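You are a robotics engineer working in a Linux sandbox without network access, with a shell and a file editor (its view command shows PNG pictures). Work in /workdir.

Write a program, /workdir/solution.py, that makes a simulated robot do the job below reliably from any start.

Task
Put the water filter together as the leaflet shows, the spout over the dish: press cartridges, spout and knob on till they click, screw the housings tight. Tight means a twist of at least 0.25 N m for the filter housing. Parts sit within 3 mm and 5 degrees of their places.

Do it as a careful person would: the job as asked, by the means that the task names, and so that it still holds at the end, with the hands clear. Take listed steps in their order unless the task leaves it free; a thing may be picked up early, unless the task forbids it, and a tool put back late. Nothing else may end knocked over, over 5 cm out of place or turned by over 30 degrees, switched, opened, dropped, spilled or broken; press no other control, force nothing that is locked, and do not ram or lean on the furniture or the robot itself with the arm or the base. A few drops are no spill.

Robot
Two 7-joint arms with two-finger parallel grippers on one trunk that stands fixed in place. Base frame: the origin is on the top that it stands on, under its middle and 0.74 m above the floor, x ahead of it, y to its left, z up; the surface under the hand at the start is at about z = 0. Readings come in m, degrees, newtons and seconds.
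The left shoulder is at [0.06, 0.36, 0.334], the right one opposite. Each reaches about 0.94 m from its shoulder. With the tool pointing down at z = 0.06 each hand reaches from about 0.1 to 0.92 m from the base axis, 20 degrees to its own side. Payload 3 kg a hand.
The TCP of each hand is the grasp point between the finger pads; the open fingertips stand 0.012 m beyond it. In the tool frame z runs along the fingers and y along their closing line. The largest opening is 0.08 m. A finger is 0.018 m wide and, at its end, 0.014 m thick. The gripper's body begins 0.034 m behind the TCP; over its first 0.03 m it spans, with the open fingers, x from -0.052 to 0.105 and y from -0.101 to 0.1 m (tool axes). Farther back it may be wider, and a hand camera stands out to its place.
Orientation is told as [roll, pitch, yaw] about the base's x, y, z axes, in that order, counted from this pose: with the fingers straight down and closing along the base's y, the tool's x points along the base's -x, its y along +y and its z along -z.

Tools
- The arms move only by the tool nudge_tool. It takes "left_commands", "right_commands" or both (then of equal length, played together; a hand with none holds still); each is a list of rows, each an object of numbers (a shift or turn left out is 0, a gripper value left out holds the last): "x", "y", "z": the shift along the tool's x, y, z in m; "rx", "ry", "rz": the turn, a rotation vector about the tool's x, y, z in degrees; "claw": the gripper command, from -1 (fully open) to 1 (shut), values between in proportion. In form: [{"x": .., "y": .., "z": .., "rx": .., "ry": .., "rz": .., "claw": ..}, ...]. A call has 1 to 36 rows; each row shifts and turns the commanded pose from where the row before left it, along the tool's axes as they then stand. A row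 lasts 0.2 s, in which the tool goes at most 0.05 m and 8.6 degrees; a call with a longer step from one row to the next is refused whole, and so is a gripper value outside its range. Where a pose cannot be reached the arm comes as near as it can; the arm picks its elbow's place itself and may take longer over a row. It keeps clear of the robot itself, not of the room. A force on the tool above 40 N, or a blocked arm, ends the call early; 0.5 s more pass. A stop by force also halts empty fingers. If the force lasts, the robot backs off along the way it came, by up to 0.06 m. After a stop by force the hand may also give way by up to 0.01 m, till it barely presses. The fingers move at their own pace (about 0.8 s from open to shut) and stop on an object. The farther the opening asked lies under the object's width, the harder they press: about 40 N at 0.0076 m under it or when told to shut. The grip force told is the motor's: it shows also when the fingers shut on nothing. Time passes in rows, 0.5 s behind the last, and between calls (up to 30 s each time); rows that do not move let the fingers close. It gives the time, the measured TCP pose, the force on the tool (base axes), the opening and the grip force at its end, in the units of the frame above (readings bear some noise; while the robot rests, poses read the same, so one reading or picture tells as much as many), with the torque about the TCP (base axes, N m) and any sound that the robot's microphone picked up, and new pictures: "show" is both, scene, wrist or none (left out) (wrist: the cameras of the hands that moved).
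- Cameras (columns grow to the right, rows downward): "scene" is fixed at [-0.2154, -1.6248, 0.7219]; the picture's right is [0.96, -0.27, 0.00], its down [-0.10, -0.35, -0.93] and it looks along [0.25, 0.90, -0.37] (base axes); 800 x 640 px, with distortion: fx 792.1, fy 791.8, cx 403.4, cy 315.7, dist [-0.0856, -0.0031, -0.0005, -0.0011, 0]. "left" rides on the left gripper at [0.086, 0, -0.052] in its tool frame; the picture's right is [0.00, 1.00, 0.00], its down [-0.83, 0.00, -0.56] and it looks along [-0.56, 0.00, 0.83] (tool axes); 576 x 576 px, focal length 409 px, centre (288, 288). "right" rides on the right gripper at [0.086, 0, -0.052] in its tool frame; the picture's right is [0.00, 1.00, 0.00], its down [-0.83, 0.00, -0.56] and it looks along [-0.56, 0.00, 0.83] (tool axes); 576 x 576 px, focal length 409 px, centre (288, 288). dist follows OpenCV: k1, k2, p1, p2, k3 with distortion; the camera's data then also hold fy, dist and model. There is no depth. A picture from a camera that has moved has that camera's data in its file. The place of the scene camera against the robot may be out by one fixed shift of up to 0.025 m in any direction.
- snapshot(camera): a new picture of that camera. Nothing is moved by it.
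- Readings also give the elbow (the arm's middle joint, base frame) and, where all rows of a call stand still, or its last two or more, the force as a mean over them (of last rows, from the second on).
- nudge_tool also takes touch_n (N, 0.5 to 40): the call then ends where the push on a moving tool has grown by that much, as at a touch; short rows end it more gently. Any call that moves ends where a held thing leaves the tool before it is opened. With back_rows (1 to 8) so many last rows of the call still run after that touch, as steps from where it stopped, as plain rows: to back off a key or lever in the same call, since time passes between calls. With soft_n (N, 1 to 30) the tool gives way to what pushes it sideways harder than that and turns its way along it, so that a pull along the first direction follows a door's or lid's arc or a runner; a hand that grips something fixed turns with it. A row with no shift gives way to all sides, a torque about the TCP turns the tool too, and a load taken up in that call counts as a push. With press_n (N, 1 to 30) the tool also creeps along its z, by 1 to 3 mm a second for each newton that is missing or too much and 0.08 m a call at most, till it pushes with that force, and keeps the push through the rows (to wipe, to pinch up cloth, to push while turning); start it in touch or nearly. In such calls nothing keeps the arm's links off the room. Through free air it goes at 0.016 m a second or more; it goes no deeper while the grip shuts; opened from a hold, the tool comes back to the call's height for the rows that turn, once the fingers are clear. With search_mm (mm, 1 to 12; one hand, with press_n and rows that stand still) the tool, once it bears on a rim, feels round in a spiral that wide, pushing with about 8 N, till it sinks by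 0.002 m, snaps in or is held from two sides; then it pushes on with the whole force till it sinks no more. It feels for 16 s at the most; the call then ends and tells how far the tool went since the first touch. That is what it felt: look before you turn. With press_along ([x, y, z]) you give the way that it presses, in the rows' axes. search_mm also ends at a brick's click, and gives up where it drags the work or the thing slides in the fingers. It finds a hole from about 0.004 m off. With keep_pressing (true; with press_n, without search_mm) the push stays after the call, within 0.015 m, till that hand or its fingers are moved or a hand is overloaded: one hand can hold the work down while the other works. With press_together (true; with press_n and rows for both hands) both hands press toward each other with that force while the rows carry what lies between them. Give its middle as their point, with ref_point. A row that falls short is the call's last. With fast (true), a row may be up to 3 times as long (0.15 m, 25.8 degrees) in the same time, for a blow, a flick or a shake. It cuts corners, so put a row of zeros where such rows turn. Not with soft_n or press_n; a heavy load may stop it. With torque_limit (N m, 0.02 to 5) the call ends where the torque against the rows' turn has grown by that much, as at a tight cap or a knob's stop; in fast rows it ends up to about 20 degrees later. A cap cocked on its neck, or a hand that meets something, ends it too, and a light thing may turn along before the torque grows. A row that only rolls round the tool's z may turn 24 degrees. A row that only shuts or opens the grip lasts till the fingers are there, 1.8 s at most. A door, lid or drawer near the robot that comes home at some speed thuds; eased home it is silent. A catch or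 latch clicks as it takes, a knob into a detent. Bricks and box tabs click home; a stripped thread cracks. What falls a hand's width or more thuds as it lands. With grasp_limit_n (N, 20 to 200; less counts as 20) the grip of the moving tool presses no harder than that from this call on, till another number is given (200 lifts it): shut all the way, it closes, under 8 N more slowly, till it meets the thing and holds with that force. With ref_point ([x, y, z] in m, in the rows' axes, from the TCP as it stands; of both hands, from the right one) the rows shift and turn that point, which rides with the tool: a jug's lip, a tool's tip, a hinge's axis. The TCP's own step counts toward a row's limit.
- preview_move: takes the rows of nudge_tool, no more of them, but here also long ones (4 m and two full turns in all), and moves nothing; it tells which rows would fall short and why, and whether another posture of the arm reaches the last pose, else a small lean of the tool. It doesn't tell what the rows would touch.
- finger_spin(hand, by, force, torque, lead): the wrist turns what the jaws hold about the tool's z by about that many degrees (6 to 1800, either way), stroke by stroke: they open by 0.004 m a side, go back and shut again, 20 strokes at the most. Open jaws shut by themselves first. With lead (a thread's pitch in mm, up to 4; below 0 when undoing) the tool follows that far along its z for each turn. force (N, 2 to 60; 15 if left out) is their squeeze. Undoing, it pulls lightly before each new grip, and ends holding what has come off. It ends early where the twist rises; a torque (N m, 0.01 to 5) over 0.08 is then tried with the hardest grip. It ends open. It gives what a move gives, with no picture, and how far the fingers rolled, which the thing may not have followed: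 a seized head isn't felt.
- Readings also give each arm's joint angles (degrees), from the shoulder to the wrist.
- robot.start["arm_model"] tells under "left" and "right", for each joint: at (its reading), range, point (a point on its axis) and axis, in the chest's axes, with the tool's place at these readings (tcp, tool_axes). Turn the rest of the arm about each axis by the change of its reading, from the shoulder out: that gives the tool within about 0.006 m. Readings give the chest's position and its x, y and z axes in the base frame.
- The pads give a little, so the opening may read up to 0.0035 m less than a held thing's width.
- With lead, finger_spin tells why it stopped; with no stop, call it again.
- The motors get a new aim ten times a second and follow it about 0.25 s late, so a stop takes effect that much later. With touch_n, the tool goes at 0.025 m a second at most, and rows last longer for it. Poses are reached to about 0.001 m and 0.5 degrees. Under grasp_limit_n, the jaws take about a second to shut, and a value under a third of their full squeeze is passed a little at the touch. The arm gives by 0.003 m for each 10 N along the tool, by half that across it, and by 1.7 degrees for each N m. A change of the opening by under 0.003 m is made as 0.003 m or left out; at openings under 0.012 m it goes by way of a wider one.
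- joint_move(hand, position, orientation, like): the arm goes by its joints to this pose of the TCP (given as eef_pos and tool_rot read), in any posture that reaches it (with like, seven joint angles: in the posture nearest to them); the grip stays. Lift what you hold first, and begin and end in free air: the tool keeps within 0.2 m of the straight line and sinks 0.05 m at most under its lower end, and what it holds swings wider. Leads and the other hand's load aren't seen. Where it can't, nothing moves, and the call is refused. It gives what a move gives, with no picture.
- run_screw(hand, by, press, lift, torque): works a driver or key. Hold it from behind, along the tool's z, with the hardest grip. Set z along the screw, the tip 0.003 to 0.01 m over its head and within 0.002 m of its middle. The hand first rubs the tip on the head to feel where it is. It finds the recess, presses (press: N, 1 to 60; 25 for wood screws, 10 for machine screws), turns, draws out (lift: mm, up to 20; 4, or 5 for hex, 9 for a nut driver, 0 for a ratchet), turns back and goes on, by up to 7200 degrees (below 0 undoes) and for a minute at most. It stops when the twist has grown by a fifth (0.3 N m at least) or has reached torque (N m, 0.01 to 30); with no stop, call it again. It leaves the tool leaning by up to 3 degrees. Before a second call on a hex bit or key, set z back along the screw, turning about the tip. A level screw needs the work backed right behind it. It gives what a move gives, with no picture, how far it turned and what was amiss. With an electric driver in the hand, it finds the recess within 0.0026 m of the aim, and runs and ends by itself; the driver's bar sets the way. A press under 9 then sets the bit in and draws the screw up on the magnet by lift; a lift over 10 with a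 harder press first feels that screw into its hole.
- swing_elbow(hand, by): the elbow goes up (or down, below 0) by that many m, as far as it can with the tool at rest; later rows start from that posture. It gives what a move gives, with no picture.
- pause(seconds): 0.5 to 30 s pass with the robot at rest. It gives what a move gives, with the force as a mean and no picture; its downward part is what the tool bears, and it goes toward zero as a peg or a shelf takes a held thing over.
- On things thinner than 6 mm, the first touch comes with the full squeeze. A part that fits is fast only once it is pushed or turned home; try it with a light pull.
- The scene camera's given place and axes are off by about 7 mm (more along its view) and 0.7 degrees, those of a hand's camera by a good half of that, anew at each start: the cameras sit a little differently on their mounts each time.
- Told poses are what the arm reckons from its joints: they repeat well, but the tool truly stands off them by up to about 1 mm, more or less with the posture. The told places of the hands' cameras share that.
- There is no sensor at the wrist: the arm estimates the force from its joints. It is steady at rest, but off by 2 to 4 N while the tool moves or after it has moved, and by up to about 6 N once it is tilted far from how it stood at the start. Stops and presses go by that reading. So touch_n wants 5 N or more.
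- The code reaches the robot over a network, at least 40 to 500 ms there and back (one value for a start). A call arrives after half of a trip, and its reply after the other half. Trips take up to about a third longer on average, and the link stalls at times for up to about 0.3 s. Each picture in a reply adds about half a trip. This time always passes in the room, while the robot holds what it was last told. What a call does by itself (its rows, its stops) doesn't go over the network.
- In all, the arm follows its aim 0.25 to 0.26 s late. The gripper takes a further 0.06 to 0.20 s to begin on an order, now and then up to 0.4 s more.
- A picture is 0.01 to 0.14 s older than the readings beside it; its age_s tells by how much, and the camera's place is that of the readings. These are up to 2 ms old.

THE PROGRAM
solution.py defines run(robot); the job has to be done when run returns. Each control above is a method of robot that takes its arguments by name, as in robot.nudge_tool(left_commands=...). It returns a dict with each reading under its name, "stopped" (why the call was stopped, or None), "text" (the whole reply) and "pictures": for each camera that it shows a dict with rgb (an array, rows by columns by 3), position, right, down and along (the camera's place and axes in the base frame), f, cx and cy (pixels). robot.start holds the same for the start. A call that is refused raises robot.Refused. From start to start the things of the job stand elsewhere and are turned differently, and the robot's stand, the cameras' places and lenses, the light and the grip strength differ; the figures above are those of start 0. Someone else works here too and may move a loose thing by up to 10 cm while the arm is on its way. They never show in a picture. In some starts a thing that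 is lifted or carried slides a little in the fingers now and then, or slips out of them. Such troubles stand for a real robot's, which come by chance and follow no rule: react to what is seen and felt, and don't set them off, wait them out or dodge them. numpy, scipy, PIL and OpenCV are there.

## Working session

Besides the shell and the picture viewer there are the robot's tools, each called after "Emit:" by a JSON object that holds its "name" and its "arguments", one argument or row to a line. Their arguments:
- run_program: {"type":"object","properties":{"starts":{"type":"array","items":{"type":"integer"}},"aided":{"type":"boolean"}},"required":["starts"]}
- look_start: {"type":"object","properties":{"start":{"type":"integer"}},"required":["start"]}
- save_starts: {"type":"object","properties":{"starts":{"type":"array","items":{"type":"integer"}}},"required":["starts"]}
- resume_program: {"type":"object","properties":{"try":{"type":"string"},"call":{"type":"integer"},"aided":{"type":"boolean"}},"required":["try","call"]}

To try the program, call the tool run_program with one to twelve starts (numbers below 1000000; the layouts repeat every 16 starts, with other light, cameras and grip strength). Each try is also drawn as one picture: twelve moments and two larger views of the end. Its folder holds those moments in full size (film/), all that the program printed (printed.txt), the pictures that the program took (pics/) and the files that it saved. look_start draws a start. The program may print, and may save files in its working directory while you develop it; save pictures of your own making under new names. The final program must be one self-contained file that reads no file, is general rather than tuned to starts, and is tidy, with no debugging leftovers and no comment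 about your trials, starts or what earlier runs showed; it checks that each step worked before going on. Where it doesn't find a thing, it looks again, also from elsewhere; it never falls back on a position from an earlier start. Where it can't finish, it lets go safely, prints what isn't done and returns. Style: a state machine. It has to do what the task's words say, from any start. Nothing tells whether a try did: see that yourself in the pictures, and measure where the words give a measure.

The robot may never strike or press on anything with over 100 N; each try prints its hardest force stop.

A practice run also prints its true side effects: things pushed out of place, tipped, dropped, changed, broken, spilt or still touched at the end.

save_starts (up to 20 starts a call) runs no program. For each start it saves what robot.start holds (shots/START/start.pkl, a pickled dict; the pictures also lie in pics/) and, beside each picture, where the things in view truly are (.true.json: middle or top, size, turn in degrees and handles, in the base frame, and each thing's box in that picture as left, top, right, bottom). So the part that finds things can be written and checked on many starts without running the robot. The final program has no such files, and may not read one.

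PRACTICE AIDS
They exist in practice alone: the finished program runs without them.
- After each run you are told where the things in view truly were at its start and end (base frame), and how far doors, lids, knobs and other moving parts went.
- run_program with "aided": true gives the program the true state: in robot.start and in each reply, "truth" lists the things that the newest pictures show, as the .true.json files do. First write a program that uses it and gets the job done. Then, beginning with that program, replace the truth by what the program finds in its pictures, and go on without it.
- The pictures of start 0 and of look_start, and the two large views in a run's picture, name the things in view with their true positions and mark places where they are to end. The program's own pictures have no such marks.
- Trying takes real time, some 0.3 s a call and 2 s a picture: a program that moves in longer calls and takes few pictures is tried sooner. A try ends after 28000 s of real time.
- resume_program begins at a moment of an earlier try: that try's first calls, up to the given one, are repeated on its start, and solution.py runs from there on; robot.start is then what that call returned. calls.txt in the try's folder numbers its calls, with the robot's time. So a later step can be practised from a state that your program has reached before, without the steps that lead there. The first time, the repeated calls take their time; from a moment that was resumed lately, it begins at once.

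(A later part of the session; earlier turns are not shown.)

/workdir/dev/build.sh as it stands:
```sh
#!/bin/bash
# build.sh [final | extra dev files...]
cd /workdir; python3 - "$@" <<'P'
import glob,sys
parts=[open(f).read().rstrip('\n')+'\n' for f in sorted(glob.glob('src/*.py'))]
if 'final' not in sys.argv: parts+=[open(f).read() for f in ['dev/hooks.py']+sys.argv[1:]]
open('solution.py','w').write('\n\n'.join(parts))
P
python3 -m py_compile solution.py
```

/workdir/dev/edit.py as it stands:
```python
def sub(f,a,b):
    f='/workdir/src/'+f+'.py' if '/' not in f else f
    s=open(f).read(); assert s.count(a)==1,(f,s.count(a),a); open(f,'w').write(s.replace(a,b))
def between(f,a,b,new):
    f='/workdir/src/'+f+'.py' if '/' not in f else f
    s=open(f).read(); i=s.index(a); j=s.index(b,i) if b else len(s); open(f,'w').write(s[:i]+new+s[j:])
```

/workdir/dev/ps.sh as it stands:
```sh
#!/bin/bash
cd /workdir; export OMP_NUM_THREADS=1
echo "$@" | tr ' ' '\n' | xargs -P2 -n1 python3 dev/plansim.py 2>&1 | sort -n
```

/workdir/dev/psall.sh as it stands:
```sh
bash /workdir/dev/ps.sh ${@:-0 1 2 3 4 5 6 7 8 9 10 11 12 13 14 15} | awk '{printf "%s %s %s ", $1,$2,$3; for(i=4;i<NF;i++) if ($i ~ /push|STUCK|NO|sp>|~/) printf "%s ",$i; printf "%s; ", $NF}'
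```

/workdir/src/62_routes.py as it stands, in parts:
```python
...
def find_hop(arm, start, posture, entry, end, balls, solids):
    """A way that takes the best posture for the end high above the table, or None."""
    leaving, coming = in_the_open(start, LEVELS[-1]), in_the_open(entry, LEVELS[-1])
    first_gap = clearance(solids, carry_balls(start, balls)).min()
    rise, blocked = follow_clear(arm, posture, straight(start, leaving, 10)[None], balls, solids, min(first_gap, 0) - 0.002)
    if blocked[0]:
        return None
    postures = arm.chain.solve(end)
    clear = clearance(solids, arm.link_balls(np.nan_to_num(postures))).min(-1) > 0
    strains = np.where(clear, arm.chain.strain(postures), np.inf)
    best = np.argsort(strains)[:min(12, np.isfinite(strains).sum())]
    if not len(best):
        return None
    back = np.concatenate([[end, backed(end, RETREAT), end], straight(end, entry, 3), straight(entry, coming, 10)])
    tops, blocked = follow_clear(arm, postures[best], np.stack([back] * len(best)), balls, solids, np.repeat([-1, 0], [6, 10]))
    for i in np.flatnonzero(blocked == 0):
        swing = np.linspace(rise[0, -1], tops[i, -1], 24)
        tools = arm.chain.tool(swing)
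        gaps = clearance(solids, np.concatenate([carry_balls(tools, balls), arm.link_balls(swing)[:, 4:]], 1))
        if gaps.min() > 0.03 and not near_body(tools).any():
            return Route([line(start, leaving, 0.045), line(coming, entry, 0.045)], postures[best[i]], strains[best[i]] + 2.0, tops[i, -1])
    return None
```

```bash
cd /workdir; time bash dev/psall.sh; cat dev/hooks.py
```

```text
0 22s/3 24 Rsp>aside Lkn!; 1 22s/4 22 Rkn!; 2 22s/4 24 Lbl>push191 Lgr>push211 NOPARK Rkn!; 3 20s/3 23 Rsp>aside Lkn!; 4 21s/3 24 Lsp>push91 Lsp>aside Lkn!; 5 25s/10 23 Rgr>push111 Rkn!; 6 22s/3 22 Rsp>aside Lkn!; 7 23s/3 24 Rsp>aside Lkn!; 8 39s/21 23 Lwh>push131 Lho>push51 Rkn!; 9 21s/3 23 Rsp>aside Rkn!; 10 28s/7 25 Lwh>push51 Lkn!; 11 72s/24 24 Lwh>push131 Rsp>aside STUCK knob; 12 23s/3 25 Rsp>aside NOPARK NOPARK NOPARK Lkn!; 13 35s/6 26 Lho>push51 Lsp>aside Lkn!; 14 23s/3 24 NOPARK Lkn!; 15 8s/5 4 Rsp>aside STUCK ring; # ---- development hooks ----
import pickle, time, traceback, builtins
_log=open('log.txt','w'); _J={'n':0,'clock':0,'calls':0,'truth':None,'state':''}
def LOG(*a): _log.write(' '.join(str(x) for x in a)+'\n'); _log.flush()
def mm(v): return '('+' '.join('%.1f'%x for x in np.ravel(v)*1000)+')'
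np.set_printoptions(suppress=True)
MOST_SETBACKS=20
def print(*a): LOG('!!',*a)
_read=Arm.read
def read(self,reply):
    _J['clock']=reply.get('clock',0); t=reply.get('text','')
    if reply.get('stopped') and 'as much as was asked' not in reply['stopped']: LOG('   stopped:',reply['stopped'][:160])
    if 'heard' in t: LOG('   '+t[t.index('heard'):].split('\n')[0][:80])
    _J['last']=reply
    return _read(self,reply)
Arm.read=read
def look(self):
    r=self.robot.snapshot(camera=self.hand); p=r['pictures'][self.hand]; v=View(p,self.camera,self.pose,self.width); v.n=_J['n']=_J['n']+1
    job=_J['job']; T=r.get('truth'); _J['truth']=T['things'] if isinstance(T,dict) else T
    pickle.dump(dict(pic={**p,'rgb':cv2.imencode('.png',np.asarray(p['rgb'],np.uint8))[1]},hand=self.hand,tool=self.pose,width=self.width,error=self.camera.error,state=_J['state'],
        things=[t.pose for t in job.world.things],seats=[None if t.seat is None else job.world.seats.index(t.seat) for t in job.world.things],hold=job.hold,place=job.place,
        part=job.plan and job.world.things.index(job.plan.part),truth=_J['truth'],arms=[(a.pose,a.posture) for a in job.arms]),open('view%03d.pkl'%v.n,'wb'))
    return v
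Arm.look=look
_fit=fit
def fit(shape,pose,views,solids,freedom,frame=None,search=0.006):
    out,sup=_fit(shape,pose,views,solids,freedom,frame,search)
    if _J['state']=='align':
        F=np.eye(4) if frame is None else frame; c=lambda P: carry(P,shape.middle[None])[0]; tr=''
        if _J['truth'] and shape is not BASE:
            t=min(_J['truth'],key=lambda t: length(np.array(t['centre'])-c(out))); tr='truth-fit '+mm(np.array(t['centre'])-c(out))
        if shape is not BASE or sup<0.6 or length(c(out)-c(pose))>0.0008: LOG('   v%s fit %s d%s rot%s sup %.2f'%(views[0].n if views else '-',shape.name[:5],mm((c(out)-c(pose))@F[:3,:3]),np.degrees(Rotation.from_matrix(F[:3,:3].T@out[:3,:3]@pose[:3,:3].T@F[:3,:3]).as_rotvec()).round().astype(int),sup),tr)
    return out,sup
def _wrap(cls,name,after):
    f=getattr(cls,name)
    def g(self,*a,**k):
        r=f(self,*a,**k); after(self,r,*a,**k); return r
    setattr(cls,name,g)
_wrap(Arm,'feel',lambda s,r,pose,*a,**k: LOG('   feel off',mm(origin(s.pose)-origin(pose))) if _J['state']!='approach' and not (_J['state'] in('fit','set_down') and pose[2,3]-_J['job'].goal[2,3]>0.015) or r>0.002 else None)
_wrap(Arm,'press',lambda s,r,f,**k: LOG('   press',f,k or '','h %.1f'%(1000*_J['job'].height()),_J['last']['text'].partition('since the first')[2].split('\n')[0] if k else ''))
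_wrap(Arm,'grip',lambda s,r,w: LOG('   width %.4f'%s.width) if w==0 else None)
_wrap(Arm,'hop',lambda s,r,q: LOG('   hop err' if np.abs(s.posture-q).max()<0.1 else '!! hop off',np.degrees(np.abs(s.posture-q)).max().round()))
_wrap(World,'orient',lambda s,r,p,v: LOG('   orient %s %.2f'%(p.shape.name[:5],r)) if p.shape not in(RING,SPOUT) and r<1 and (len(v)==1 or abs(r)<1) else None)
_wrap(Arm,'twist',lambda s,r,*a: LOG('   screwed',a,r,'h %.1f'%(1000*_J['job'].height()),[l for l in _J['last']['text'].split('\n') if 'roll' in l or 'twist' in l][:1]))
def _settled(s,r,thing,pose,views,state='check'):
    if _J['state']!=state: return
    c=lambda P: carry(P,thing.shape.middle[None])[0]; tr=''
    if _J['truth']: tr='truth-fit '+mm(min((np.array(t['centre'])-c(r[0]) for t in _J['truth']),key=length))
    LOG('   v%d %s d%s turn %.0f sup %.2f'%(views[0].n,state[:5],mm(c(r[0])-c(pose)),np.degrees(np.arccos(np.clip(r[0][:3,2]@pose[:3,2],-1,1))),r[1]),tr)
def _seatfit(s,r,thing,pose,views,freedom=None,**k):
    if freedom is ON_A_SEAT and (_J['state'] in('check','review') or r[1]>0.35 and thing.shape is not SPOUT or r[1]>0.45):
        LOG('   v%d seatfit %s %s d%s turn %.1f s %.2f'%(views[0].n if views else 0,_J['state'],thing.shape.name[:5],mm(origin(r[0])-origin(pose)),np.degrees(length(turn_between(pose,r[0]))),r[1]))
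_wrap(World,'fit',_seatfit)
_wrap(World,'settle',_settled); _wrap(World,'refit',lambda *a: _settled(*a,'approach'))
def _plan(s,p):
    if p is None: return LOG('NO PLAN')
    d='%s %s at %s'%(p.arm.hand,p.part.shape.name,p.part.middle.round(3))
    if isinstance(p,Tamp): LOG('PLAN %.0fs tamp'%_J['clock'],d)
    elif isinstance(p,Push): LOG('PLAN %.0fs push'%_J['clock'],d,p.offset.round(3),p.tool[:3,2].round(2))
    else: LOG('PLAN %.0fs'%_J['clock'],d,'grip z%.0f tilt %.0f'%(p.grip.tool[2,3]*1000,math.degrees(math.acos(np.clip(-p.grip.tool[2,2],-1,1)))),'-> seat' if p.target.seat else '-> up' if upright(p.target.places[0]) else '-> lie')
_wrap(Planner,'next_plan',_plan)
def _surveyed(s,r):
    LOG('SURVEYED',[x.shape.name[:5] for x in s.world.seats[3:6]],'missing',[t.shape.name for t in s.world.things if t.pose is None],'base',None if s.world.base.pose is None else mm(origin(s.world.base.pose)),[mm(origin(a.camera.error)) for a in s.arms])
_wrap(Job,'survey',_surveyed)
def _sb(s,r,trouble,state):
    if isinstance(trouble,(ValueError,IndexError)): LOG(traceback.format_exc())
    if s.arm and _J['state']!='check': LOG('   (v%d in %s)'%(s.arm.look().n,_J['state']))
_wrap(Job,'setback',_sb)
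def in_reach(self,poses,*onward):
    marks=np.unique(np.linspace(0,len(poses)-1,24).round().astype(int)); P=np.array([*poses[marks],*onward])
    t=self.robot.preview_move(**{f"{self.hand}_commands":self.rows(P)})['text']
    if 'every row is in reach' in t: return True
    _J['pv']=_J.get('pv',0)+1; pickle.dump((self.hand,self.posture,P,t),open('preview%d.pkl'%_J['pv'],'wb'))
    LOG('   preview',_J['pv'],'of',len(P),t[:230].replace('\n',' ')); return False
Arm.in_reach=in_reach
for _s in State:
    if _s is not State.END:
        def _mk(name,f):
            def g(self):
                _J['state']=name
                if name in('recover','look_again','leave','survey'): LOG(name.upper())
                return f(self)
            return g
        setattr(Job,_s.name.lower(),_mk(_s.name.lower(),getattr(Job,_s.name.lower())))
def run(robot):
    _J['job']=job=Job(robot); t=time.time(); pickle.dump({k:v for k,v in robot.start.items() if k!='pictures'},open('start.pkl','wb'))
    try: job.run()
    except Exception: LOG(traceback.format_exc()); builtins.print('CRASH',traceback.format_exc()[-300:])
    builtins.print('setbacks',job.setbacks,'open',len(job.world.open_seats()))
    LOG('END clock %.0f real %.0f'%(_J['clock'],time.time()-t))
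real	3m41.899s
user	7m5.690s
sys	0m2.252s
```

```bash
cd /workdir; python3 - <<'P'
import sys; sys.path.insert(0,'dev')
from edit import *
sub('62_routes','if gaps.min() > 0.03 and','if gaps.min() > 0.025 and')
P
dev/build.sh; time bash dev/psall.sh
```

```text
0 24s/3 24 Rsp>aside Lkn!; 1 18s/3 21 Lho^~| Lsp~| Rkn!; 2 22s/4 24 Lbl>push191 Lgr>push211 NOPARK Rkn!; 3 20s/4 23 Rsp>aside Lkn!; 4 21s/3 24 Lsp>push91 Lsp>aside Lkn!; 5 24s/9 23 Rgr^>push111 Rkn!; 6 20s/3 22 Rsp>aside Lkn!; 7 20s/3 23 Lkn!; 8 35s/19 23 Lwh>push131 Lho>push51 Rkn!; 9 18s/3 23 Rsp>aside Rkn!; 10 25s/6 25 Rwh^>push51 Rsp~| Lkn!; 11 59s/22 23 Lwh>push131 Lho~! Lkn!; 12 14s/2 21 Rsp>aside Lbl~| Lkn!; 13 23s/4 24 Lsp>aside Lkn!; 14 17s/3 21 Lkn!; 15 15s/2 23 Rsp>aside Rkn!; 
real	3m13.101s
user	6m19.024s
sys	0m1.935s
```

```bash
cd /workdir; cat src/55_world.py src/50_finding.py
```

```text
# ---------------------------------------------------------------------------
# What is known of the table.
# ---------------------------------------------------------------------------
ON_ITS_SUPPORT = (0.01, 0.01, 1e-5, 1e-4, 1e-4, 0.3)
ANY_WAY = (0.01, 0.01, 0.008, 0.2, 0.2, 0.3)
IN_HAND = (0.004, 0.002, 0.004, 0.02, 0.1, 0.02)
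ON_A_SEAT = (0.003, 0.003, 0.006, 0.03, 0.03, 0.1)


@dataclass(eq=False)
class Seat:
    """A part's place on the base.

    The part is lowered from hover above the height where it is let go, and has
    passed every rim that it could stick on once it is less than entered above it.
    """
    step: int
    shape: Shape
    place: tuple
    hover: float
    entered: float
    let_go: float = 0.0


def seats(cartridges):
    """The seats in the leaflet's order, given the cartridge for each neck."""
    return ([Seat(1, RING, (*neck, DECK), 0.03, 0.002, 0.0195) for neck in NECKS]
            + [Seat(2, shape, (*neck, DECK), 0.04, 0.0145) for shape, neck in zip(cartridges, NECKS)]
            + [Seat(3, HOUSING, (*neck, 0.038), 0.095, 0.0115) for neck in NECKS]
            + [Seat(4, DISH, (*RECESS, 0.022), 0.045, 0.004), Seat(5, SPOUT, (*SPOUT_POST, DECK), 0.04, 0.012),
               Seat(6, KNOB, (*KNOB_POST, DECK), 0.035, 0.008)])


def respun(pose):
    """A round part's pose, turned about its axis so that its -x points up as far as it can."""
    return pose if abs(pose[2, 2]) > 0.95 else pose @ spin(2, math.atan2(-pose[2, 1], -pose[2, 0]))


class Thing:
    """Its pose is None while it isn't known where it is; seat is set once it is fitted."""

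    def __init__(self, shape):
        self.shape, self.seat, self.set_aside = shape, None, 0
        self.put(None)

    def put(self, pose):
        self.pose = pose
        self.solids = [] if pose is None else [solid.placed(pose) for solid in self.shape.solids]

    @property
    def middle(self):
        return carry(self.pose, self.shape.middle[None])[0]


def colours_at(view, points):
    return np.stack([sample(view.balanced[..., i], view.project(points)) for i in range(3)], -1)


def surface(view, shape, pose, solids, heights):
    """The colours on the flank of a round part at these heights, or None where they aren't in view."""
    eye = carry(invert(pose), origin(view.pose)[None])[0]
    z, angle = grid(heights, math.atan2(eye[1], eye[0]) + np.radians(np.arange(-45, 46, 1.5)))
    points = carry(pose, np.stack([shape.radius * np.cos(angle), shape.radius * np.sin(angle), z], -1))
    if np.hypot(*eye[:2]) < 0.55 * length(eye - shape.middle) or not view.shows(points, solids).all():
        return None
    return np.log(colours_at(view, points) + 10).reshape(len(heights), -1, 3).mean(0)


def band_evidence(view, shape, pose, solids):
    """Above zero where the wide band, which marks the open end, is at the foot."""
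    zone = np.arange(0.011, 0.015 if shape is HOUSING else 0.0175, 0.001)
    strips = [surface(view, shape, pose, solids, heights)
              for heights in (zone, zone + 0.012, shape.height - zone, shape.height - zone - 0.012)]
    if any(strip is None for strip in strips):
        return 0.0
    if shape is HOUSING:
        foot, head = ((a - b).mean(0) @ shape.mix for a, b in (strips[:2], strips[2:]))
        return float(np.clip((foot - head) / 0.1, -1, 1))
    ribs = [strip.mean(1) - cv2.GaussianBlur(strip.mean(1), (1, 0), 0, sigmaY=4).ravel() for strip in strips]
    foot, head = (((a - b) ** 2).mean() for a, b in (ribs[:2], ribs[2:]))
    return float((foot - head) / (foot + head + 2e-5))


def face_evidence(view, shape, pose, solids):
    """Above zero where the end face in view looks as it should: slots in a dish's head, a mouth or a hole in the others' foot."""
    eye = carry(invert(pose), origin(view.pose)[None])[0]
    head = eye[2] > 0
    x, y, z = grid(np.linspace(-0.8, 0.8, 17), np.linspace(-0.8, 0.8, 17), [shape.height * head])
    x, y, z = (column[np.hypot(x, y) < 0.81] for column in (x, y, z))
    points, out = carry(pose, np.stack([x * shape.radius, y * shape.radius, z], -1)), np.hypot(x, y)
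    if unit(eye - z[0] * UP)[2] * (1 if head else -1) < 0.5 or not view.shows(points, solids).all():
        return 0.0
    colours = np.log(colours_at(view, points) + 10)
    if shape is HOUSING:
        smooth = np.stack([x ** 0, x, y, x * x, x * y, y * y], -1)
        marked = (np.median(np.abs(colours - smooth @ np.linalg.lstsq(smooth, colours, rcond=None)[0]).mean(1)) - 0.025) / 0.015
    elif shape is DISH:
        marked = colours[out < 0.66].mean(1).std() / 0.06 - 1
    else:
        marked = (colours[(out > 0.5) & (out < 0.7)].mean() - colours[out < 0.21].mean()) / 0.1 - 1
    return float(np.clip(marked, -1, 1)) * (1 if head == (shape is DISH) else -1)


def match_grille(view, pose, pixel=0.0005):
    """How well the slots of a dish near this pose show in the picture, and their shift and turn in its frame."""
    if unit(carry(invert(pose), origin(view.pose)[None])[0] - DISH.height * UP)[2] < 0.35:
        return 0.0, None, None
    steps = pixel * np.arange(-76, 77)
    y, x, z = grid(steps, steps, [DISH.height])
    face = np.log(sample(view.channel(GREY), view.project(carry(pose, np.stack([x, y, z], -1)))) + 10).reshape(len(steps), -1)
    face = cv2.GaussianBlur(face, (0, 0), 5) - face
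    found = []
    for heading in range(0, 180, 4):
        pattern = np.zeros((83, 83), np.float32)
        cv2.fillPoly(pattern, [np.round(16 * (carry(turn(2, heading), slot)[:, :2] / pixel + 41)).astype(np.int32)
                               for slot in GRILLE.slots], 1, shift=4)
        pattern = cv2.GaussianBlur(pattern, (0, 0), 1) - cv2.GaussianBlur(pattern, (0, 0), 5)
        _, score, _, (column, row) = cv2.minMaxLoc(cv2.matchTemplate(face, pattern, cv2.TM_CCOEFF_NORMED))
        found.append((score, shift(steps[column + 41], steps[row + 41]), turn(2, heading)))
    return max(found, key=lambda entry: entry[0])


def locate(shape, pose, views, solids, freedom, frame=None, search=0.006):
    """Like fit, but a dish is also fitted by its slots where they show."""
    found = [fit(shape, pose, views, solids, freedom, frame, search)]
    for view in views[:3] if shape is DISH else ():
        score, offset, heading = match_grille(view, pose)
        if score > 0.5:
            slotted, support = fit(GRILLE, pose @ offset @ heading, views, solids, freedom, frame, 0.0015)
            found.append((slotted @ invert(heading), support))
            break
    return max(found, key=lambda entry: entry[1] - 0.25 * (entry is found[0]))


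class World:
    def __init__(self):
        self.base, self.leaflet, self.rest = Thing(BASE), Thing(LEAFLET), Thing(REST)
        self.parts = [Thing(shape) for shape in [RING] * 3 + [HOUSING] * 3 + [KNOB] + CARTRIDGES + [DISH, SPOUT]]
        self.things = [self.base, self.leaflet, self.rest] + self.parts
        self.seats = seats(CARTRIDGES)

    def solids(self, *without):
        return TRUNK + [solid for thing in self.things if thing not in without for solid in thing.solids]

    def bounds(self):
        """The table, the wall behind it, and the work places to either side, whose things aren't looked at."""
        if self.base.pose is None:
            return [TABLE]
        x, y, _ = self.base.middle
        return [TABLE, box((x + 0.37, 2), (-2, 2), (0, 2)), box((-0.1, 1), (y + 0.68, 2), (0, 0.3)), box((-0.1, 1), (-2, y - 0.68), (0, 0.3))]

    def loose(self):
        return [part for part in self.parts if part.seat is None and part.pose is not None]

    def open_seats(self):
        return [seat for seat in self.seats if all(part.seat is not seat for part in self.parts)]

    def seats_for(self, part):
        """The open seats that take the part, the nearest first."""
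        return sorted((seat for seat in self.open_seats() if seat.shape is part.shape),
                      key=lambda seat: length(origin(self.seat_pose(seat)) - part.middle))

    def seat_pose(self, seat):
        return self.base.pose @ shift(*seat.place)

    def stuck_on(self, part):
        """The open seat that the part rests on without being fitted, or None. A ring must have slipped over its neck."""
        if part.shape is RING and carry(part.pose, circle(0, 0, 0, RING.radius))[:, 2].max() > NECK_TOP - 0.0015:
            return None
        seat = self.seats_for(part)[0]
        return seat if part.pose[2, 2] > 0.8 and length((origin(self.seat_pose(seat)) - origin(part.pose))[:2]) < 0.006 else None

    def due(self):
        """The loose parts of the first step that isn't finished."""
        step = self.open_seats()[0].step
        return [part for part in self.loose() if self.seats_for(part)[0].step == step]

    def ghosts(self, part):
        """The solids of all parts that may be fitted before this one, at their seats."""
        last = self.seats_for(part)[0].step if part else self.seats[-1].step
        return [solid.placed(self.seat_pose(seat)) for seat in self.open_seats()
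                if seat.step <= last and not (part and self.seats_for(part) == [seat]) for solid in seat.shape.solids]

    def fit(self, thing, pose, views, freedom=ON_ITS_SUPPORT, search=0.006):
        """Fits the thing to the nearest views that show it. Returns the pose and the share borne out."""
        others = self.solids(thing)
        corners = carry(pose, np.vstack([solid.corners for solid in thing.shape.solids]))
        worth = [view.shows(corners, []).mean() / length(origin(view.pose) - corners.mean(0)) for view in views]
        best = [views[i] for i in np.argsort(worth)[::-1][:6] if worth[i] > 0]
        return locate(thing.shape, pose, best, others, freedom, search=search)

    def overlap(self, part, pose):
        """How deep the part would stand in other things."""
        return -clearance(self.solids(part) + [TABLE], carry_balls(pose, part.shape.balls)).min()

    def refit(self, thing, pose, views):
        """Fits the thing on its support; where that is poorly borne out, also from places round the given one."""
        found = [self.fit(thing, pose, views)]
        offsets = list(circle(0, 0, 0, 0.006, 6)) if found[0][1] < 0.6 else []
        if found[0][1] < 0.85 and abs(pose[2, 2]) < 0.3 and thing.shape in CARTRIDGES + [HOUSING]:
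            offsets += [distance * pose[:3, 2] for distance in (-0.018, -0.009, 0.009, 0.018)]
        found += [self.fit(thing, moved(pose, offset), views, search=0.004) for offset in offsets]
        return max(found, key=lambda entry: entry[1] + 0.05 * (entry is found[0]))

    def settle(self, thing, pose, views):
        """Fits the thing flat on its support; where it can't lie so, or hardly looks so, also raised and leaning."""
        flat, support = self.refit(thing, pose, views)
        room = thing not in self.parts or self.overlap(thing, flat) < 0.004
        if room and (support > (0.8 if thing.shape is RING else 0.5) or thing not in self.parts):
            return flat, support
        starts = [moved(flat, rise * UP) for rise in (0, 0.006)]
        if thing.shape is RING:
            starts += [moved(turn(2, heading) @ RING.leaning(25), origin(pose)) for heading in range(0, 360, 45)]
            starts.append(moved(pose, (NECK_TOP - DECK) * UP))
        free, better = max((self.fit(thing, start, views, ANY_WAY) for start in starts), key=lambda found: found[1])
        sunk = max(0, -clearance([TABLE], carry_balls(free, thing.shape.balls)).min())
        return (moved(free, sunk * UP), better) if better > support + (0.15 if room else 0) else (flat, support)

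    def sits(self, part, views):
        """Whether the pictures show a fitted part on its seat."""
        pose, support = self.fit(part, part.pose, views, ON_A_SEAT)
        return support > 0.3 and not differ(pose, part.pose, 0.003, 4.5)

    def orient(self, part, views):
        """Turns the model of a round part end for end where the pictures show it so. Returns the evidence."""
        if part.shape in (RING, SPOUT):
            return 1.0
        tests = [band_evidence] * (part.shape.height > 0.05) + [face_evidence]
        others = self.solids(part)
        votes = [(test(view, part.shape, part.pose, others), length(origin(view.pose) - part.middle))
                 for view in views for test in tests]
        evidence = sum(vote * (0.4 / distance) ** 2 for vote, distance in votes)
        if evidence < -0.2:
            part.put(part.pose @ part.shape.flipped)
        return evidence

    def find_base(self, views):
        """Finds the base, and with it how the cameras sit."""
        guesses = Search(views, TRUNK, (0.15, -0.45), (0.7, 0.45), 0.005).guesses(BASE, shift(), BASE.lies[0][1], 1)
        pose, support = calibrate(views, guesses[0][1], TRUNK)
        self.base.put(pose if support > 0.3 else None)

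    def read_labels(self, views):
        """Gives each neck the cartridge that has its label's colour."""
        colours = []
        for x, y in LABELS:
            points = carry(self.base.pose, np.stack(grid(x + np.array([-0.004, 0.004]), y + np.linspace(-0.018, 0.018, 5), [DECK]), -1))
            colours.append(np.median(np.vstack(
                [colours_at(view, points[view.shows(points, self.solids(self.base))]) for view in views]), 0))
        order = max(itertools.permutations(CARTRIDGES), key=lambda shapes: sum(
            colour @ shape.mix for colour, shape in zip(colours, shapes)))
        self.seats = seats(order)

    def search(self, views):
        """Looks for the things whose place isn't known: on their seats, on the table and on the base."""
        for thing in self.things[1:]:
            if thing.pose is None and thing in self.parts and thing.shape is not RING:
                self.look_on_seats(thing, views)
            for height in (0, DECK) if thing in self.parts else (0,):
                if thing.pose is None:
                    self.look_for(thing, views, height)
                    if thing.pose is not None and thing in self.parts:
                        self.orient(thing, views)

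    def look_on_seats(self, part, views):
        """Finds a part that has fallen onto a seat. A dish that lies flat in its recess is fitted by that."""
        seats = [seat for seat in self.open_seats() if seat.shape is part.shape]
        starts = [self.seat_pose(seat) @ shift(z=0.6 * seat.entered) @ turn(2, heading)
                  for seat in seats for heading in (range(0, 360, 15) if part.shape is SPOUT else [0])]
        pose, support = max((self.fit(part, start, views, ON_A_SEAT) for start in starts), key=lambda found: found[1])
        if support > (0.7 if part.shape is DISH else 0.55):
            part.put(pose)
            if part.shape is DISH and self.orient(part, views) > 0 and not differ(pose, self.seat_pose(seats[0]), 0.003, 4):
                part.seat = seats[0]

    def look_for(self, thing, views, height):
        low, high = ((-0.08, -0.2), (0.08, 0.2)) if height else ((-0.45, -0.5), (0.36, 0.62))
        hiding = self.solids(self.base) if height else self.solids()
        if thing.shape is SPOUT:
            hiding = [solid for solid in hiding if solid.high[2] > 0.012]
        search = Search(views, hiding, origin(self.base.pose)[:2] + low, origin(self.base.pose)[:2] + high)
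        guesses = [guess for lie, headings in thing.shape.lies
                   for guess in search.guesses(thing.shape, shift(z=height) @ lie, headings, 3)
                   if thing not in self.parts or self.overlap(thing, guess[1]) < 0.014]
        guesses.sort(key=lambda guess: -guess[0])
        found = []
        for score, pose in guesses[:4]:
            if score > max(0.3, guesses[0][0] - 0.2):
                pose, support = self.settle(thing, pose, views)
                found.append((score + support / 2, support, pose))
        if found:
            _, support, pose = max(found, key=lambda entry: entry[0])
            if support > 0.35:
                thing.put(pose)
# ---------------------------------------------------------------------------
# Finding things.
# ---------------------------------------------------------------------------
def brightness(view, hidden):
    """How much brighter each pixel is than the table round it, as a logarithm."""
    grey = view.channel(GREY)
    table = np.where(hidden, np.median(grey[~hidden]) if not hidden.all() else 128, grey)
    small = cv2.resize(np.clip(table, 0, 255).astype(np.uint8), None, fx=0.125, fy=0.125, interpolation=cv2.INTER_AREA)
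    window = 2 * int(np.clip(0.012 * view.focal / origin(view.pose)[2], 8, 30)) + 1
    around = cv2.medianBlur(np.pad(small, window, "reflect"), window)[window:-window, window:-window]
    return np.log((grey + 8) / (cv2.resize(around.astype(np.float32), grey.shape[::-1]) + 8))


def cue_map(view, cue, hidden):
    """How much each pixel looks like a thing of the given look, from 0 to 1."""
    red, green, blue = np.moveaxis(view.balanced / (view.channel(GREY)[..., None] + 10), -1, 0)
    tint = np.maximum(np.maximum(red, green), blue) - np.minimum(np.minimum(red, green), blue)
    if cue == "red":
        return ramp(red - np.maximum(green, blue), 0.3, 0.6)
    if cue == "green":
        return ramp(green - np.maximum(red, blue), 0.12, 0.3)
    if cue == "blue":
        return ramp(blue - red, 0.25, 0.45) * ramp(blue - green, 0.05, 0.15)
    if cue == "wood":
        return ramp(green - blue, 0.12, 0.25) * ramp(red - green, 0.6, 0.45) * ramp(red - green, 0, 0.1)
    plain = ramp(tint, 0.4, 0.25)
    if cue == "white":
        return ramp(brightness(view, hidden), 0.15, 0.35) * plain
    if cue == "black":
        return ramp(brightness(view, hidden), -0.2, -0.5) * plain
    return view.channel(RIPPLE) / 100 * plain


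class Search:
    """Looks for shapes over a part of the table, leaving out the pixels of solids that are known."""

    def __init__(self, views, solids, low, high, cell=0.003):
        self.views, self.cell = views, cell
        self.xs, self.ys = (np.arange(a, b, cell, dtype=np.float32) for a, b in zip(low, high))
        self.hidden = [(view.paint(solids, 3) | view.finger_mask) > 0 for view in views]
        self.cues, self.layers = {}, {}

    def cue(self, name):
        if name not in self.cues:
            self.cues[name] = [cue_map(view, name, hidden).astype(np.float32)
                               for view, hidden in zip(self.views, self.hidden)]
        return self.cues[name]

    def layer(self, name, height):
        """A map of the level plane at that height: how well the views agree that the look is there."""
        if (name, height) not in self.layers:
            total = 0
            plane = np.array([[0, self.cell, self.xs[0]], [self.cell, 0, self.ys[0]], [0, 0, height], [0, 0, 1]])
            for view, image, hidden in zip(self.views, self.cue(name), self.hidden):
                lens = np.array([[view.focal, 0, view.centre[0]], [0, view.focal, view.centre[1]], [0, 0, 1]])
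                warp = lens @ invert(view.pose)[:3] @ plane
                pair = cv2.warpPerspective(np.dstack([image * ~hidden, ~hidden]), warp, (len(self.ys), len(self.xs)),
                                           flags=cv2.INTER_LINEAR | cv2.WARP_INVERSE_MAP)
                depth = warp[2, 0] * np.arange(len(self.ys)) + warp[2, 1] * np.arange(len(self.xs))[:, None] + warp[2, 2]
                total = total + pair * (depth > 0.03)[..., None]
            self.layers[name, height] = np.pad(total[..., 0] / (total[..., 1] + 0.1), self.border)
        return self.layers[name, height]

    @property
    def border(self):
        return int(0.36 / self.cell)

    def guesses(self, shape, lie, headings, count):
        """The best places for the shape lying this way, as (score, pose)."""
        inside, outside = shape.probes(lie)
        weights = np.repeat(np.float32([1 / len(inside), -1 / len(outside)]), [len(inside), len(outside)])
        points = np.vstack([inside, outside])
        layers = [self.layer(shape.cue, round(z / 0.008) * 0.008) for z in points[:, 2]]
        best = np.full((len(self.xs), len(self.ys)), -1, np.float32)
        best_heading = np.zeros_like(best)
        for heading in headings:
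            score = np.zeros_like(best)
            cells = np.round(carry(turn(2, heading), points)[:, :2] / self.cell).astype(int) + self.border
            for layer, (i, j), weight in zip(layers, cells, weights):
                score += weight * layer[i:i + len(self.xs), j:j + len(self.ys)]
            best_heading[score > best] = heading
            best = np.maximum(best, score)
        found = []
        for _ in range(count):
            i, j = np.unravel_index(best.argmax(), best.shape)
            found.append((float(best[i, j]), shift(float(self.xs[i]), float(self.ys[j])) @ turn(2, best_heading[i, j]) @ lie))
            cv2.circle(best, (int(j), int(i)), int(0.025 / self.cell), -1, -1)
        return found


def calibrate(views, base, solids):
    """Fits the base's pose and the cameras' errors to the base's edges. Returns the pose and the share borne out."""
    cameras = list({view.camera: None for view in views})
    rough = not all(camera.calibrated for camera in cameras)
    freedom = np.array([0.1, 0.1, 1e-5, 1e-5, 1e-5, 0.3] + ([0.005] * 3 + [0.01] * 3) * len(cameras))
    motion, start = np.zeros(len(freedom)), base
    for k, camera in enumerate(cameras, 1):
        motion[6 * k:6 * k + 6] = [*origin(camera.error), *turn_between(np.eye(4), camera.error)]
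    for reach in (40, 40, 12, 5, 3, 2, 2) if rough else (10, 6, 4, 3, 2, 2):
        matrix = np.diag(1 / freedom ** 2)
        pull, borne, total = -matrix @ motion, 0, 0
        blockers = solids + [solid.placed(base) for solid in BASE.solids]
        for view in views:
            slip = best_slip(view, BASE, base, reach) if reach > 10 else np.zeros(2)
            edges = find_edges(view, BASE, base, blockers, 4 if reach > 10 else reach, slip)
            if len(edges.points) < (110 if reach > 10 else 40):
                continue
            k = cameras.index(view.camera) + 1
            rows = np.zeros((len(edges.points), len(motion)))
            rows[:, :6], rows[:, 6 * k:6 * k + 6] = edges.rows(base), -edges.rows(view.pose)
            weights = edges.weights(reach) / (4 if reach <= 10 else 100)
            matrix += rows.T @ (rows * weights[:, None])
            pull += rows.T @ (edges.offsets * weights)
            borne, total = borne + (edges.found * (np.abs(edges.offsets) < 1.2)).sum(), total + len(edges.points)
        motion += np.linalg.solve(matrix, pull)
        base = start @ small_motion(motion[:6])
        for k, camera in enumerate(cameras, 1):
            camera.error = small_motion(motion[6 * k:6 * k + 6])
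    for camera in cameras:
        camera.calibrated = True
    return base, borne / max(total, 100)
```

Emit:
{"name": "run_program", "arguments": {
  "starts": [0,1,2,3,11,12],
  "aided": true
}}

```text
start 0: the program ran to its end; ended at 1703 s after 696 calls; force stops 1, the hardest at 40 N; side effects: none; picture: runs/027_start0/film.png
truly, at the start (base frame, m): seal ring middle [0.192, -0.5, 0.004], turned -36.0 degrees; seal ring middle [0.212, -0.297, 0.004], turned -8.0 degrees; drip dish middle [0.302, -0.499, 0.01], turned -41.0 degrees; sediment cartridge middle [0.461, 0.128, 0.017], turned -101.0 degrees; filter housing middle [0.082, 0.22, 0.028], turned -9.0 degrees; carbon cartridge middle [0.325, 0.126, 0.017], turned 12.0 degrees; mineral cartridge middle [0.327, 0.322, 0.017], turned 171.0 degrees; filter housing middle [0.504, 0.273, 0.028], turned -45.0 degrees; spout middle [0.419, -0.09, 0.075], turned -102.0 degrees; tap knob middle [0.267, -0.135, 0.013], turned 117.0 degrees; spout rest middle [0.35, -0.4, 0.014], turned -90.0 degrees; leaflet middle [0.619, -0.11, 0.133], turned -90.0 degrees
truly, at the end (base frame, m): seal ring middle [0.368, -0.065, 0.034], turned 131.0 degrees; seal ring middle [0.368, 0.021, 0.034], turned -49.0 degrees; seal ring middle [0.368, -0.15, 0.034], turned 34.0 degrees; drip dish middle [0.339, -0.222, 0.032], turned -69.0 degrees; filter housing middle [0.368, -0.065, 0.087], turned -174.0 degrees; filter housing middle [0.368, 0.02, 0.087], turned -42.0 degrees; filter housing middle [0.368, -0.15, 0.087], turned 69.0 degrees; spout middle [0.371, -0.222, 0.105], turned -89.0 degrees; tap knob middle [0.38, -0.278, 0.043], turned -107.0 degrees
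setbacks 7 open 0

start 1: the program ran to its end; ended at 1190 s after 529 calls; force stops 0; side effects: none; picture: runs/027_start1/film.png
truly, at the start (base frame, m): seal ring middle [0.292, 0.124, 0.004], turned 83.0 degrees; seal ring middle [0.157, 0.012, 0.004], turned -34.0 degrees; drip dish middle [0.188, -0.243, 0.01], turned -17.0 degrees; sediment cartridge middle [0.362, 0.441, 0.017], turned -44.0 degrees; filter housing middle [0.54, 0.433, 0.028], turned 37.0 degrees; carbon cartridge middle [0.532, 0.186, 0.017], turned 49.0 degrees; filter housing middle [0.231, 0.337, 0.028], turned -122.0 degrees; mineral cartridge middle [0.513, 0.118, 0.017], turned -173.0 degrees; filter housing middle [0.407, 0.317, 0.028], turned 147.0 degrees; spout middle [0.441, -0.259, 0.016], turned 103.0 degrees; tap knob middle [0.274, 0.018, 0.013], turned 118.0 degrees; leaflet middle [0.669, 0.04, 0.133], turned -90.0 degrees
truly, at the end (base frame, m): seal ring middle [0.417, 0.085, 0.034], turned 85.0 degrees; seal ring middle [0.417, 0.17, 0.034], turned 1.0 degrees; seal ring middle [0.418, -0.001, 0.034], turned -31.0 degrees; drip dish middle [0.39, -0.072, 0.032], turned -75.0 degrees; filter housing middle [0.418, 0.0, 0.087], turned -137.0 degrees; filter housing middle [0.418, 0.085, 0.087], turned 180.0 degrees; filter housing middle [0.418, 0.17, 0.087], turned -121.0 degrees; spout middle [0.421, -0.072, 0.105], turned -90.0 degrees; tap knob middle [0.43, -0.128, 0.043], turned -47.0 degrees
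setbacks 1 open 0

start 2: the program ran to its end; ended at 1388 s after 555 calls; force stops 0; side effects: none; picture: runs/027_start2/film.png
truly, at the start (base frame, m): seal ring middle [0.295, 0.059, 0.004], turned -179.0 degrees; seal ring middle [0.207, 0.16, 0.004], turned -176.0 degrees; seal ring middle [0.285, -0.042, 0.004], turned 69.0 degrees; drip dish middle [0.227, -0.223, 0.01], turned 39.0 degrees; sediment cartridge middle [0.393, 0.419, 0.017], turned -68.0 degrees; filter housing middle [0.344, 0.264, 0.028], turned 43.0 degrees; carbon cartridge middle [0.492, 0.195, 0.017], turned 86.0 degrees; filter housing middle [0.192, 0.27, 0.028], turned 107.0 degrees; mineral cartridge middle [0.499, 0.04, 0.017], turned 158.0 degrees; filter housing middle [0.596, 0.344, 0.028], turned 89.0 degrees; spout middle [0.36, -0.396, 0.009], turned 144.0 degrees; tap knob middle [0.594, -0.237, 0.013], turned -81.0 degrees; leaflet middle [0.659, 0.042, 0.133], turned -88.0 degrees; spout rest middle [0.406, -0.293, 0.014], turned -91.0 degrees
truly, at the end (base frame, m): seal ring middle [0.417, 0.085, 0.034], turned -177.0 degrees; seal ring middle [0.418, 0.171, 0.034], turned -178.0 degrees; seal ring middle [0.418, -0.001, 0.034], turned 69.0 degrees; drip dish middle [0.389, -0.072, 0.032], turned 24.0 degrees; filter housing middle [0.418, 0.085, 0.087], turned 121.0 degrees; filter housing middle [0.418, 0.0, 0.087], turned -121.0 degrees; filter housing middle [0.418, 0.17, 0.087], turned -174.0 degrees; spout middle [0.421, -0.072, 0.105], turned -90.0 degrees; tap knob middle [0.43, -0.128, 0.043], turned -21.0 degrees
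setbacks 1 open 0

start 3: the program ran to its end; ended at 1807 s after 698 calls; force stops 1, the hardest at 40 N; side effects: none; picture: runs/027_start3/film.png
truly, at the start (base frame, m): seal ring middle [0.505, -0.182, 0.004], turned 110.0 degrees; seal ring middle [0.128, 0.105, 0.004], turned -111.0 degrees; seal ring middle [0.181, -0.097, 0.004], turned -127.0 degrees; drip dish middle [0.297, -0.396, 0.01], turned -145.0 degrees; sediment cartridge middle [0.161, -0.001, 0.017], turned -155.0 degrees; filter housing middle [0.34, 0.287, 0.028], turned 91.0 degrees; carbon cartridge middle [0.299, 0.125, 0.017], turned -32.0 degrees; filter housing middle [0.439, 0.203, 0.028], turned -131.0 degrees; mineral cartridge middle [0.31, -0.03, 0.017], turned -127.0 degrees; filter housing middle [0.217, 0.304, 0.028], turned 61.0 degrees; spout middle [0.301, -0.184, 0.009], turned 98.0 degrees; tap knob middle [0.103, -0.225, 0.013], turned -44.0 degrees; leaflet middle [0.674, -0.083, 0.133], turned -91.0 degrees; spout rest middle [0.4, -0.35, 0.014], turned -90.0 degrees
truly, at the end (base frame, m): seal ring middle [0.417, -0.1, 0.034], turned 102.0 degrees; seal ring middle [0.418, 0.07, 0.034], turned -148.0 degrees; seal ring middle [0.417, -0.015, 0.034], turned -120.0 degrees; drip dish middle [0.389, -0.172, 0.032], turned 156.0 degrees; filter housing middle [0.418, -0.015, 0.087], turned -145.0 degrees; filter housing middle [0.418, 0.07, 0.087], turned 165.0 degrees; filter housing middle [0.418, -0.1, 0.087], turned 149.0 degrees; spout middle [0.421, -0.172, 0.105], turned -90.0 degrees; tap knob middle [0.43, -0.228, 0.043], turned -150.0 degrees
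setbacks 6 open 0

start 11: the program ran to its end; ended at 1442 s after 589 calls; force stops 0; side effects: none; picture: runs/027_start11/film.png
truly, at the start (base frame, m): seal ring middle [0.248, 0.044, 0.004], turned -7.0 degrees; seal ring middle [0.306, -0.1, 0.004], turned 95.0 degrees; drip dish middle [0.306, -0.303, 0.01], turned -94.0 degrees; sediment cartridge middle [0.327, -0.006, 0.017], turned -86.0 degrees; filter housing middle [0.308, 0.164, 0.028], turned -172.0 degrees; carbon cartridge middle [0.512, 0.242, 0.017], turned -63.0 degrees; filter housing middle [0.329, 0.31, 0.028], turned -142.0 degrees; mineral cartridge middle [0.331, 0.079, 0.043], turned 179.0 degrees; spout middle [0.18, -0.17, 0.009], turned -154.0 degrees; tap knob middle [0.524, -0.107, 0.013], turned 123.0 degrees; leaflet middle [0.663, -0.108, 0.133], turned -88.0 degrees; spout rest middle [0.4, -0.35, 0.014], turned -90.0 degrees
truly, at the end (base frame, m): seal ring middle [0.417, 0.07, 0.034], turned -6.0 degrees; seal ring middle [0.418, -0.014, 0.034], turned -48.0 degrees; seal ring middle [0.418, -0.1, 0.034], turned 94.0 degrees; drip dish middle [0.389, -0.172, 0.032], turned 10.0 degrees; filter housing middle [0.418, -0.1, 0.087], turned -145.0 degrees; filter housing middle [0.418, 0.07, 0.087], turned 164.0 degrees; filter housing middle [0.418, -0.015, 0.087], turned -77.0 degrees; spout middle [0.421, -0.172, 0.105], turned -91.0 degrees; tap knob middle [0.43, -0.228, 0.043], turned -119.0 degrees; tea basket middle [0.3, 0.85, 0.031], turned -90.0 degrees
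setbacks 3 open 0

start 12: the program ran to its end; ended at 1337 s after 589 calls; force stops 1, the hardest at 40 N; side effects: none; picture: runs/027_start12/film.png
truly, at the start (base frame, m): seal ring middle [0.293, -0.167, 0.004], turned 147.0 degrees; seal ring middle [0.515, -0.125, 0.004], turned -162.0 degrees; seal ring middle [0.513, -0.265, 0.004], turned 6.0 degrees; drip dish middle [0.195, -0.278, 0.01], turned -122.0 degrees; filter housing middle [0.587, 0.253, 0.028], turned -45.0 degrees; carbon cartridge middle [0.195, -0.033, 0.017], turned 178.0 degrees; filter housing middle [0.205, 0.297, 0.028], turned -91.0 degrees; mineral cartridge middle [0.291, 0.079, 0.017], turned 68.0 degrees; filter housing middle [0.405, 0.241, 0.028], turned -147.0 degrees; spout middle [0.49, -0.133, 0.075], turned 162.0 degrees; leaflet middle [0.669, -0.06, 0.133], turned -90.0 degrees; spout rest middle [0.4, -0.35, 0.014], turned -90.0 degrees
truly, at the end (base frame, m): seal ring middle [0.418, -0.015, 0.034], turned 180.0 degrees; seal ring middle [0.419, 0.07, 0.034], turned -163.0 degrees; seal ring middle [0.417, -0.1, 0.034], turned 23.0 degrees; drip dish middle [0.39, -0.172, 0.032], turned 159.0 degrees; filter housing middle [0.418, -0.015, 0.087], turned 119.0 degrees; filter housing middle [0.418, -0.1, 0.087], turned 157.0 degrees; filter housing middle [0.418, 0.07, 0.087], turned 166.0 degrees; spout middle [0.421, -0.172, 0.105], turned -90.0 degrees; tap knob middle [0.43, -0.228, 0.043], turned 52.0 degrees; tea basket middle [0.3, 0.85, 0.031], turned -90.0 degrees
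setbacks 2 open 0
```

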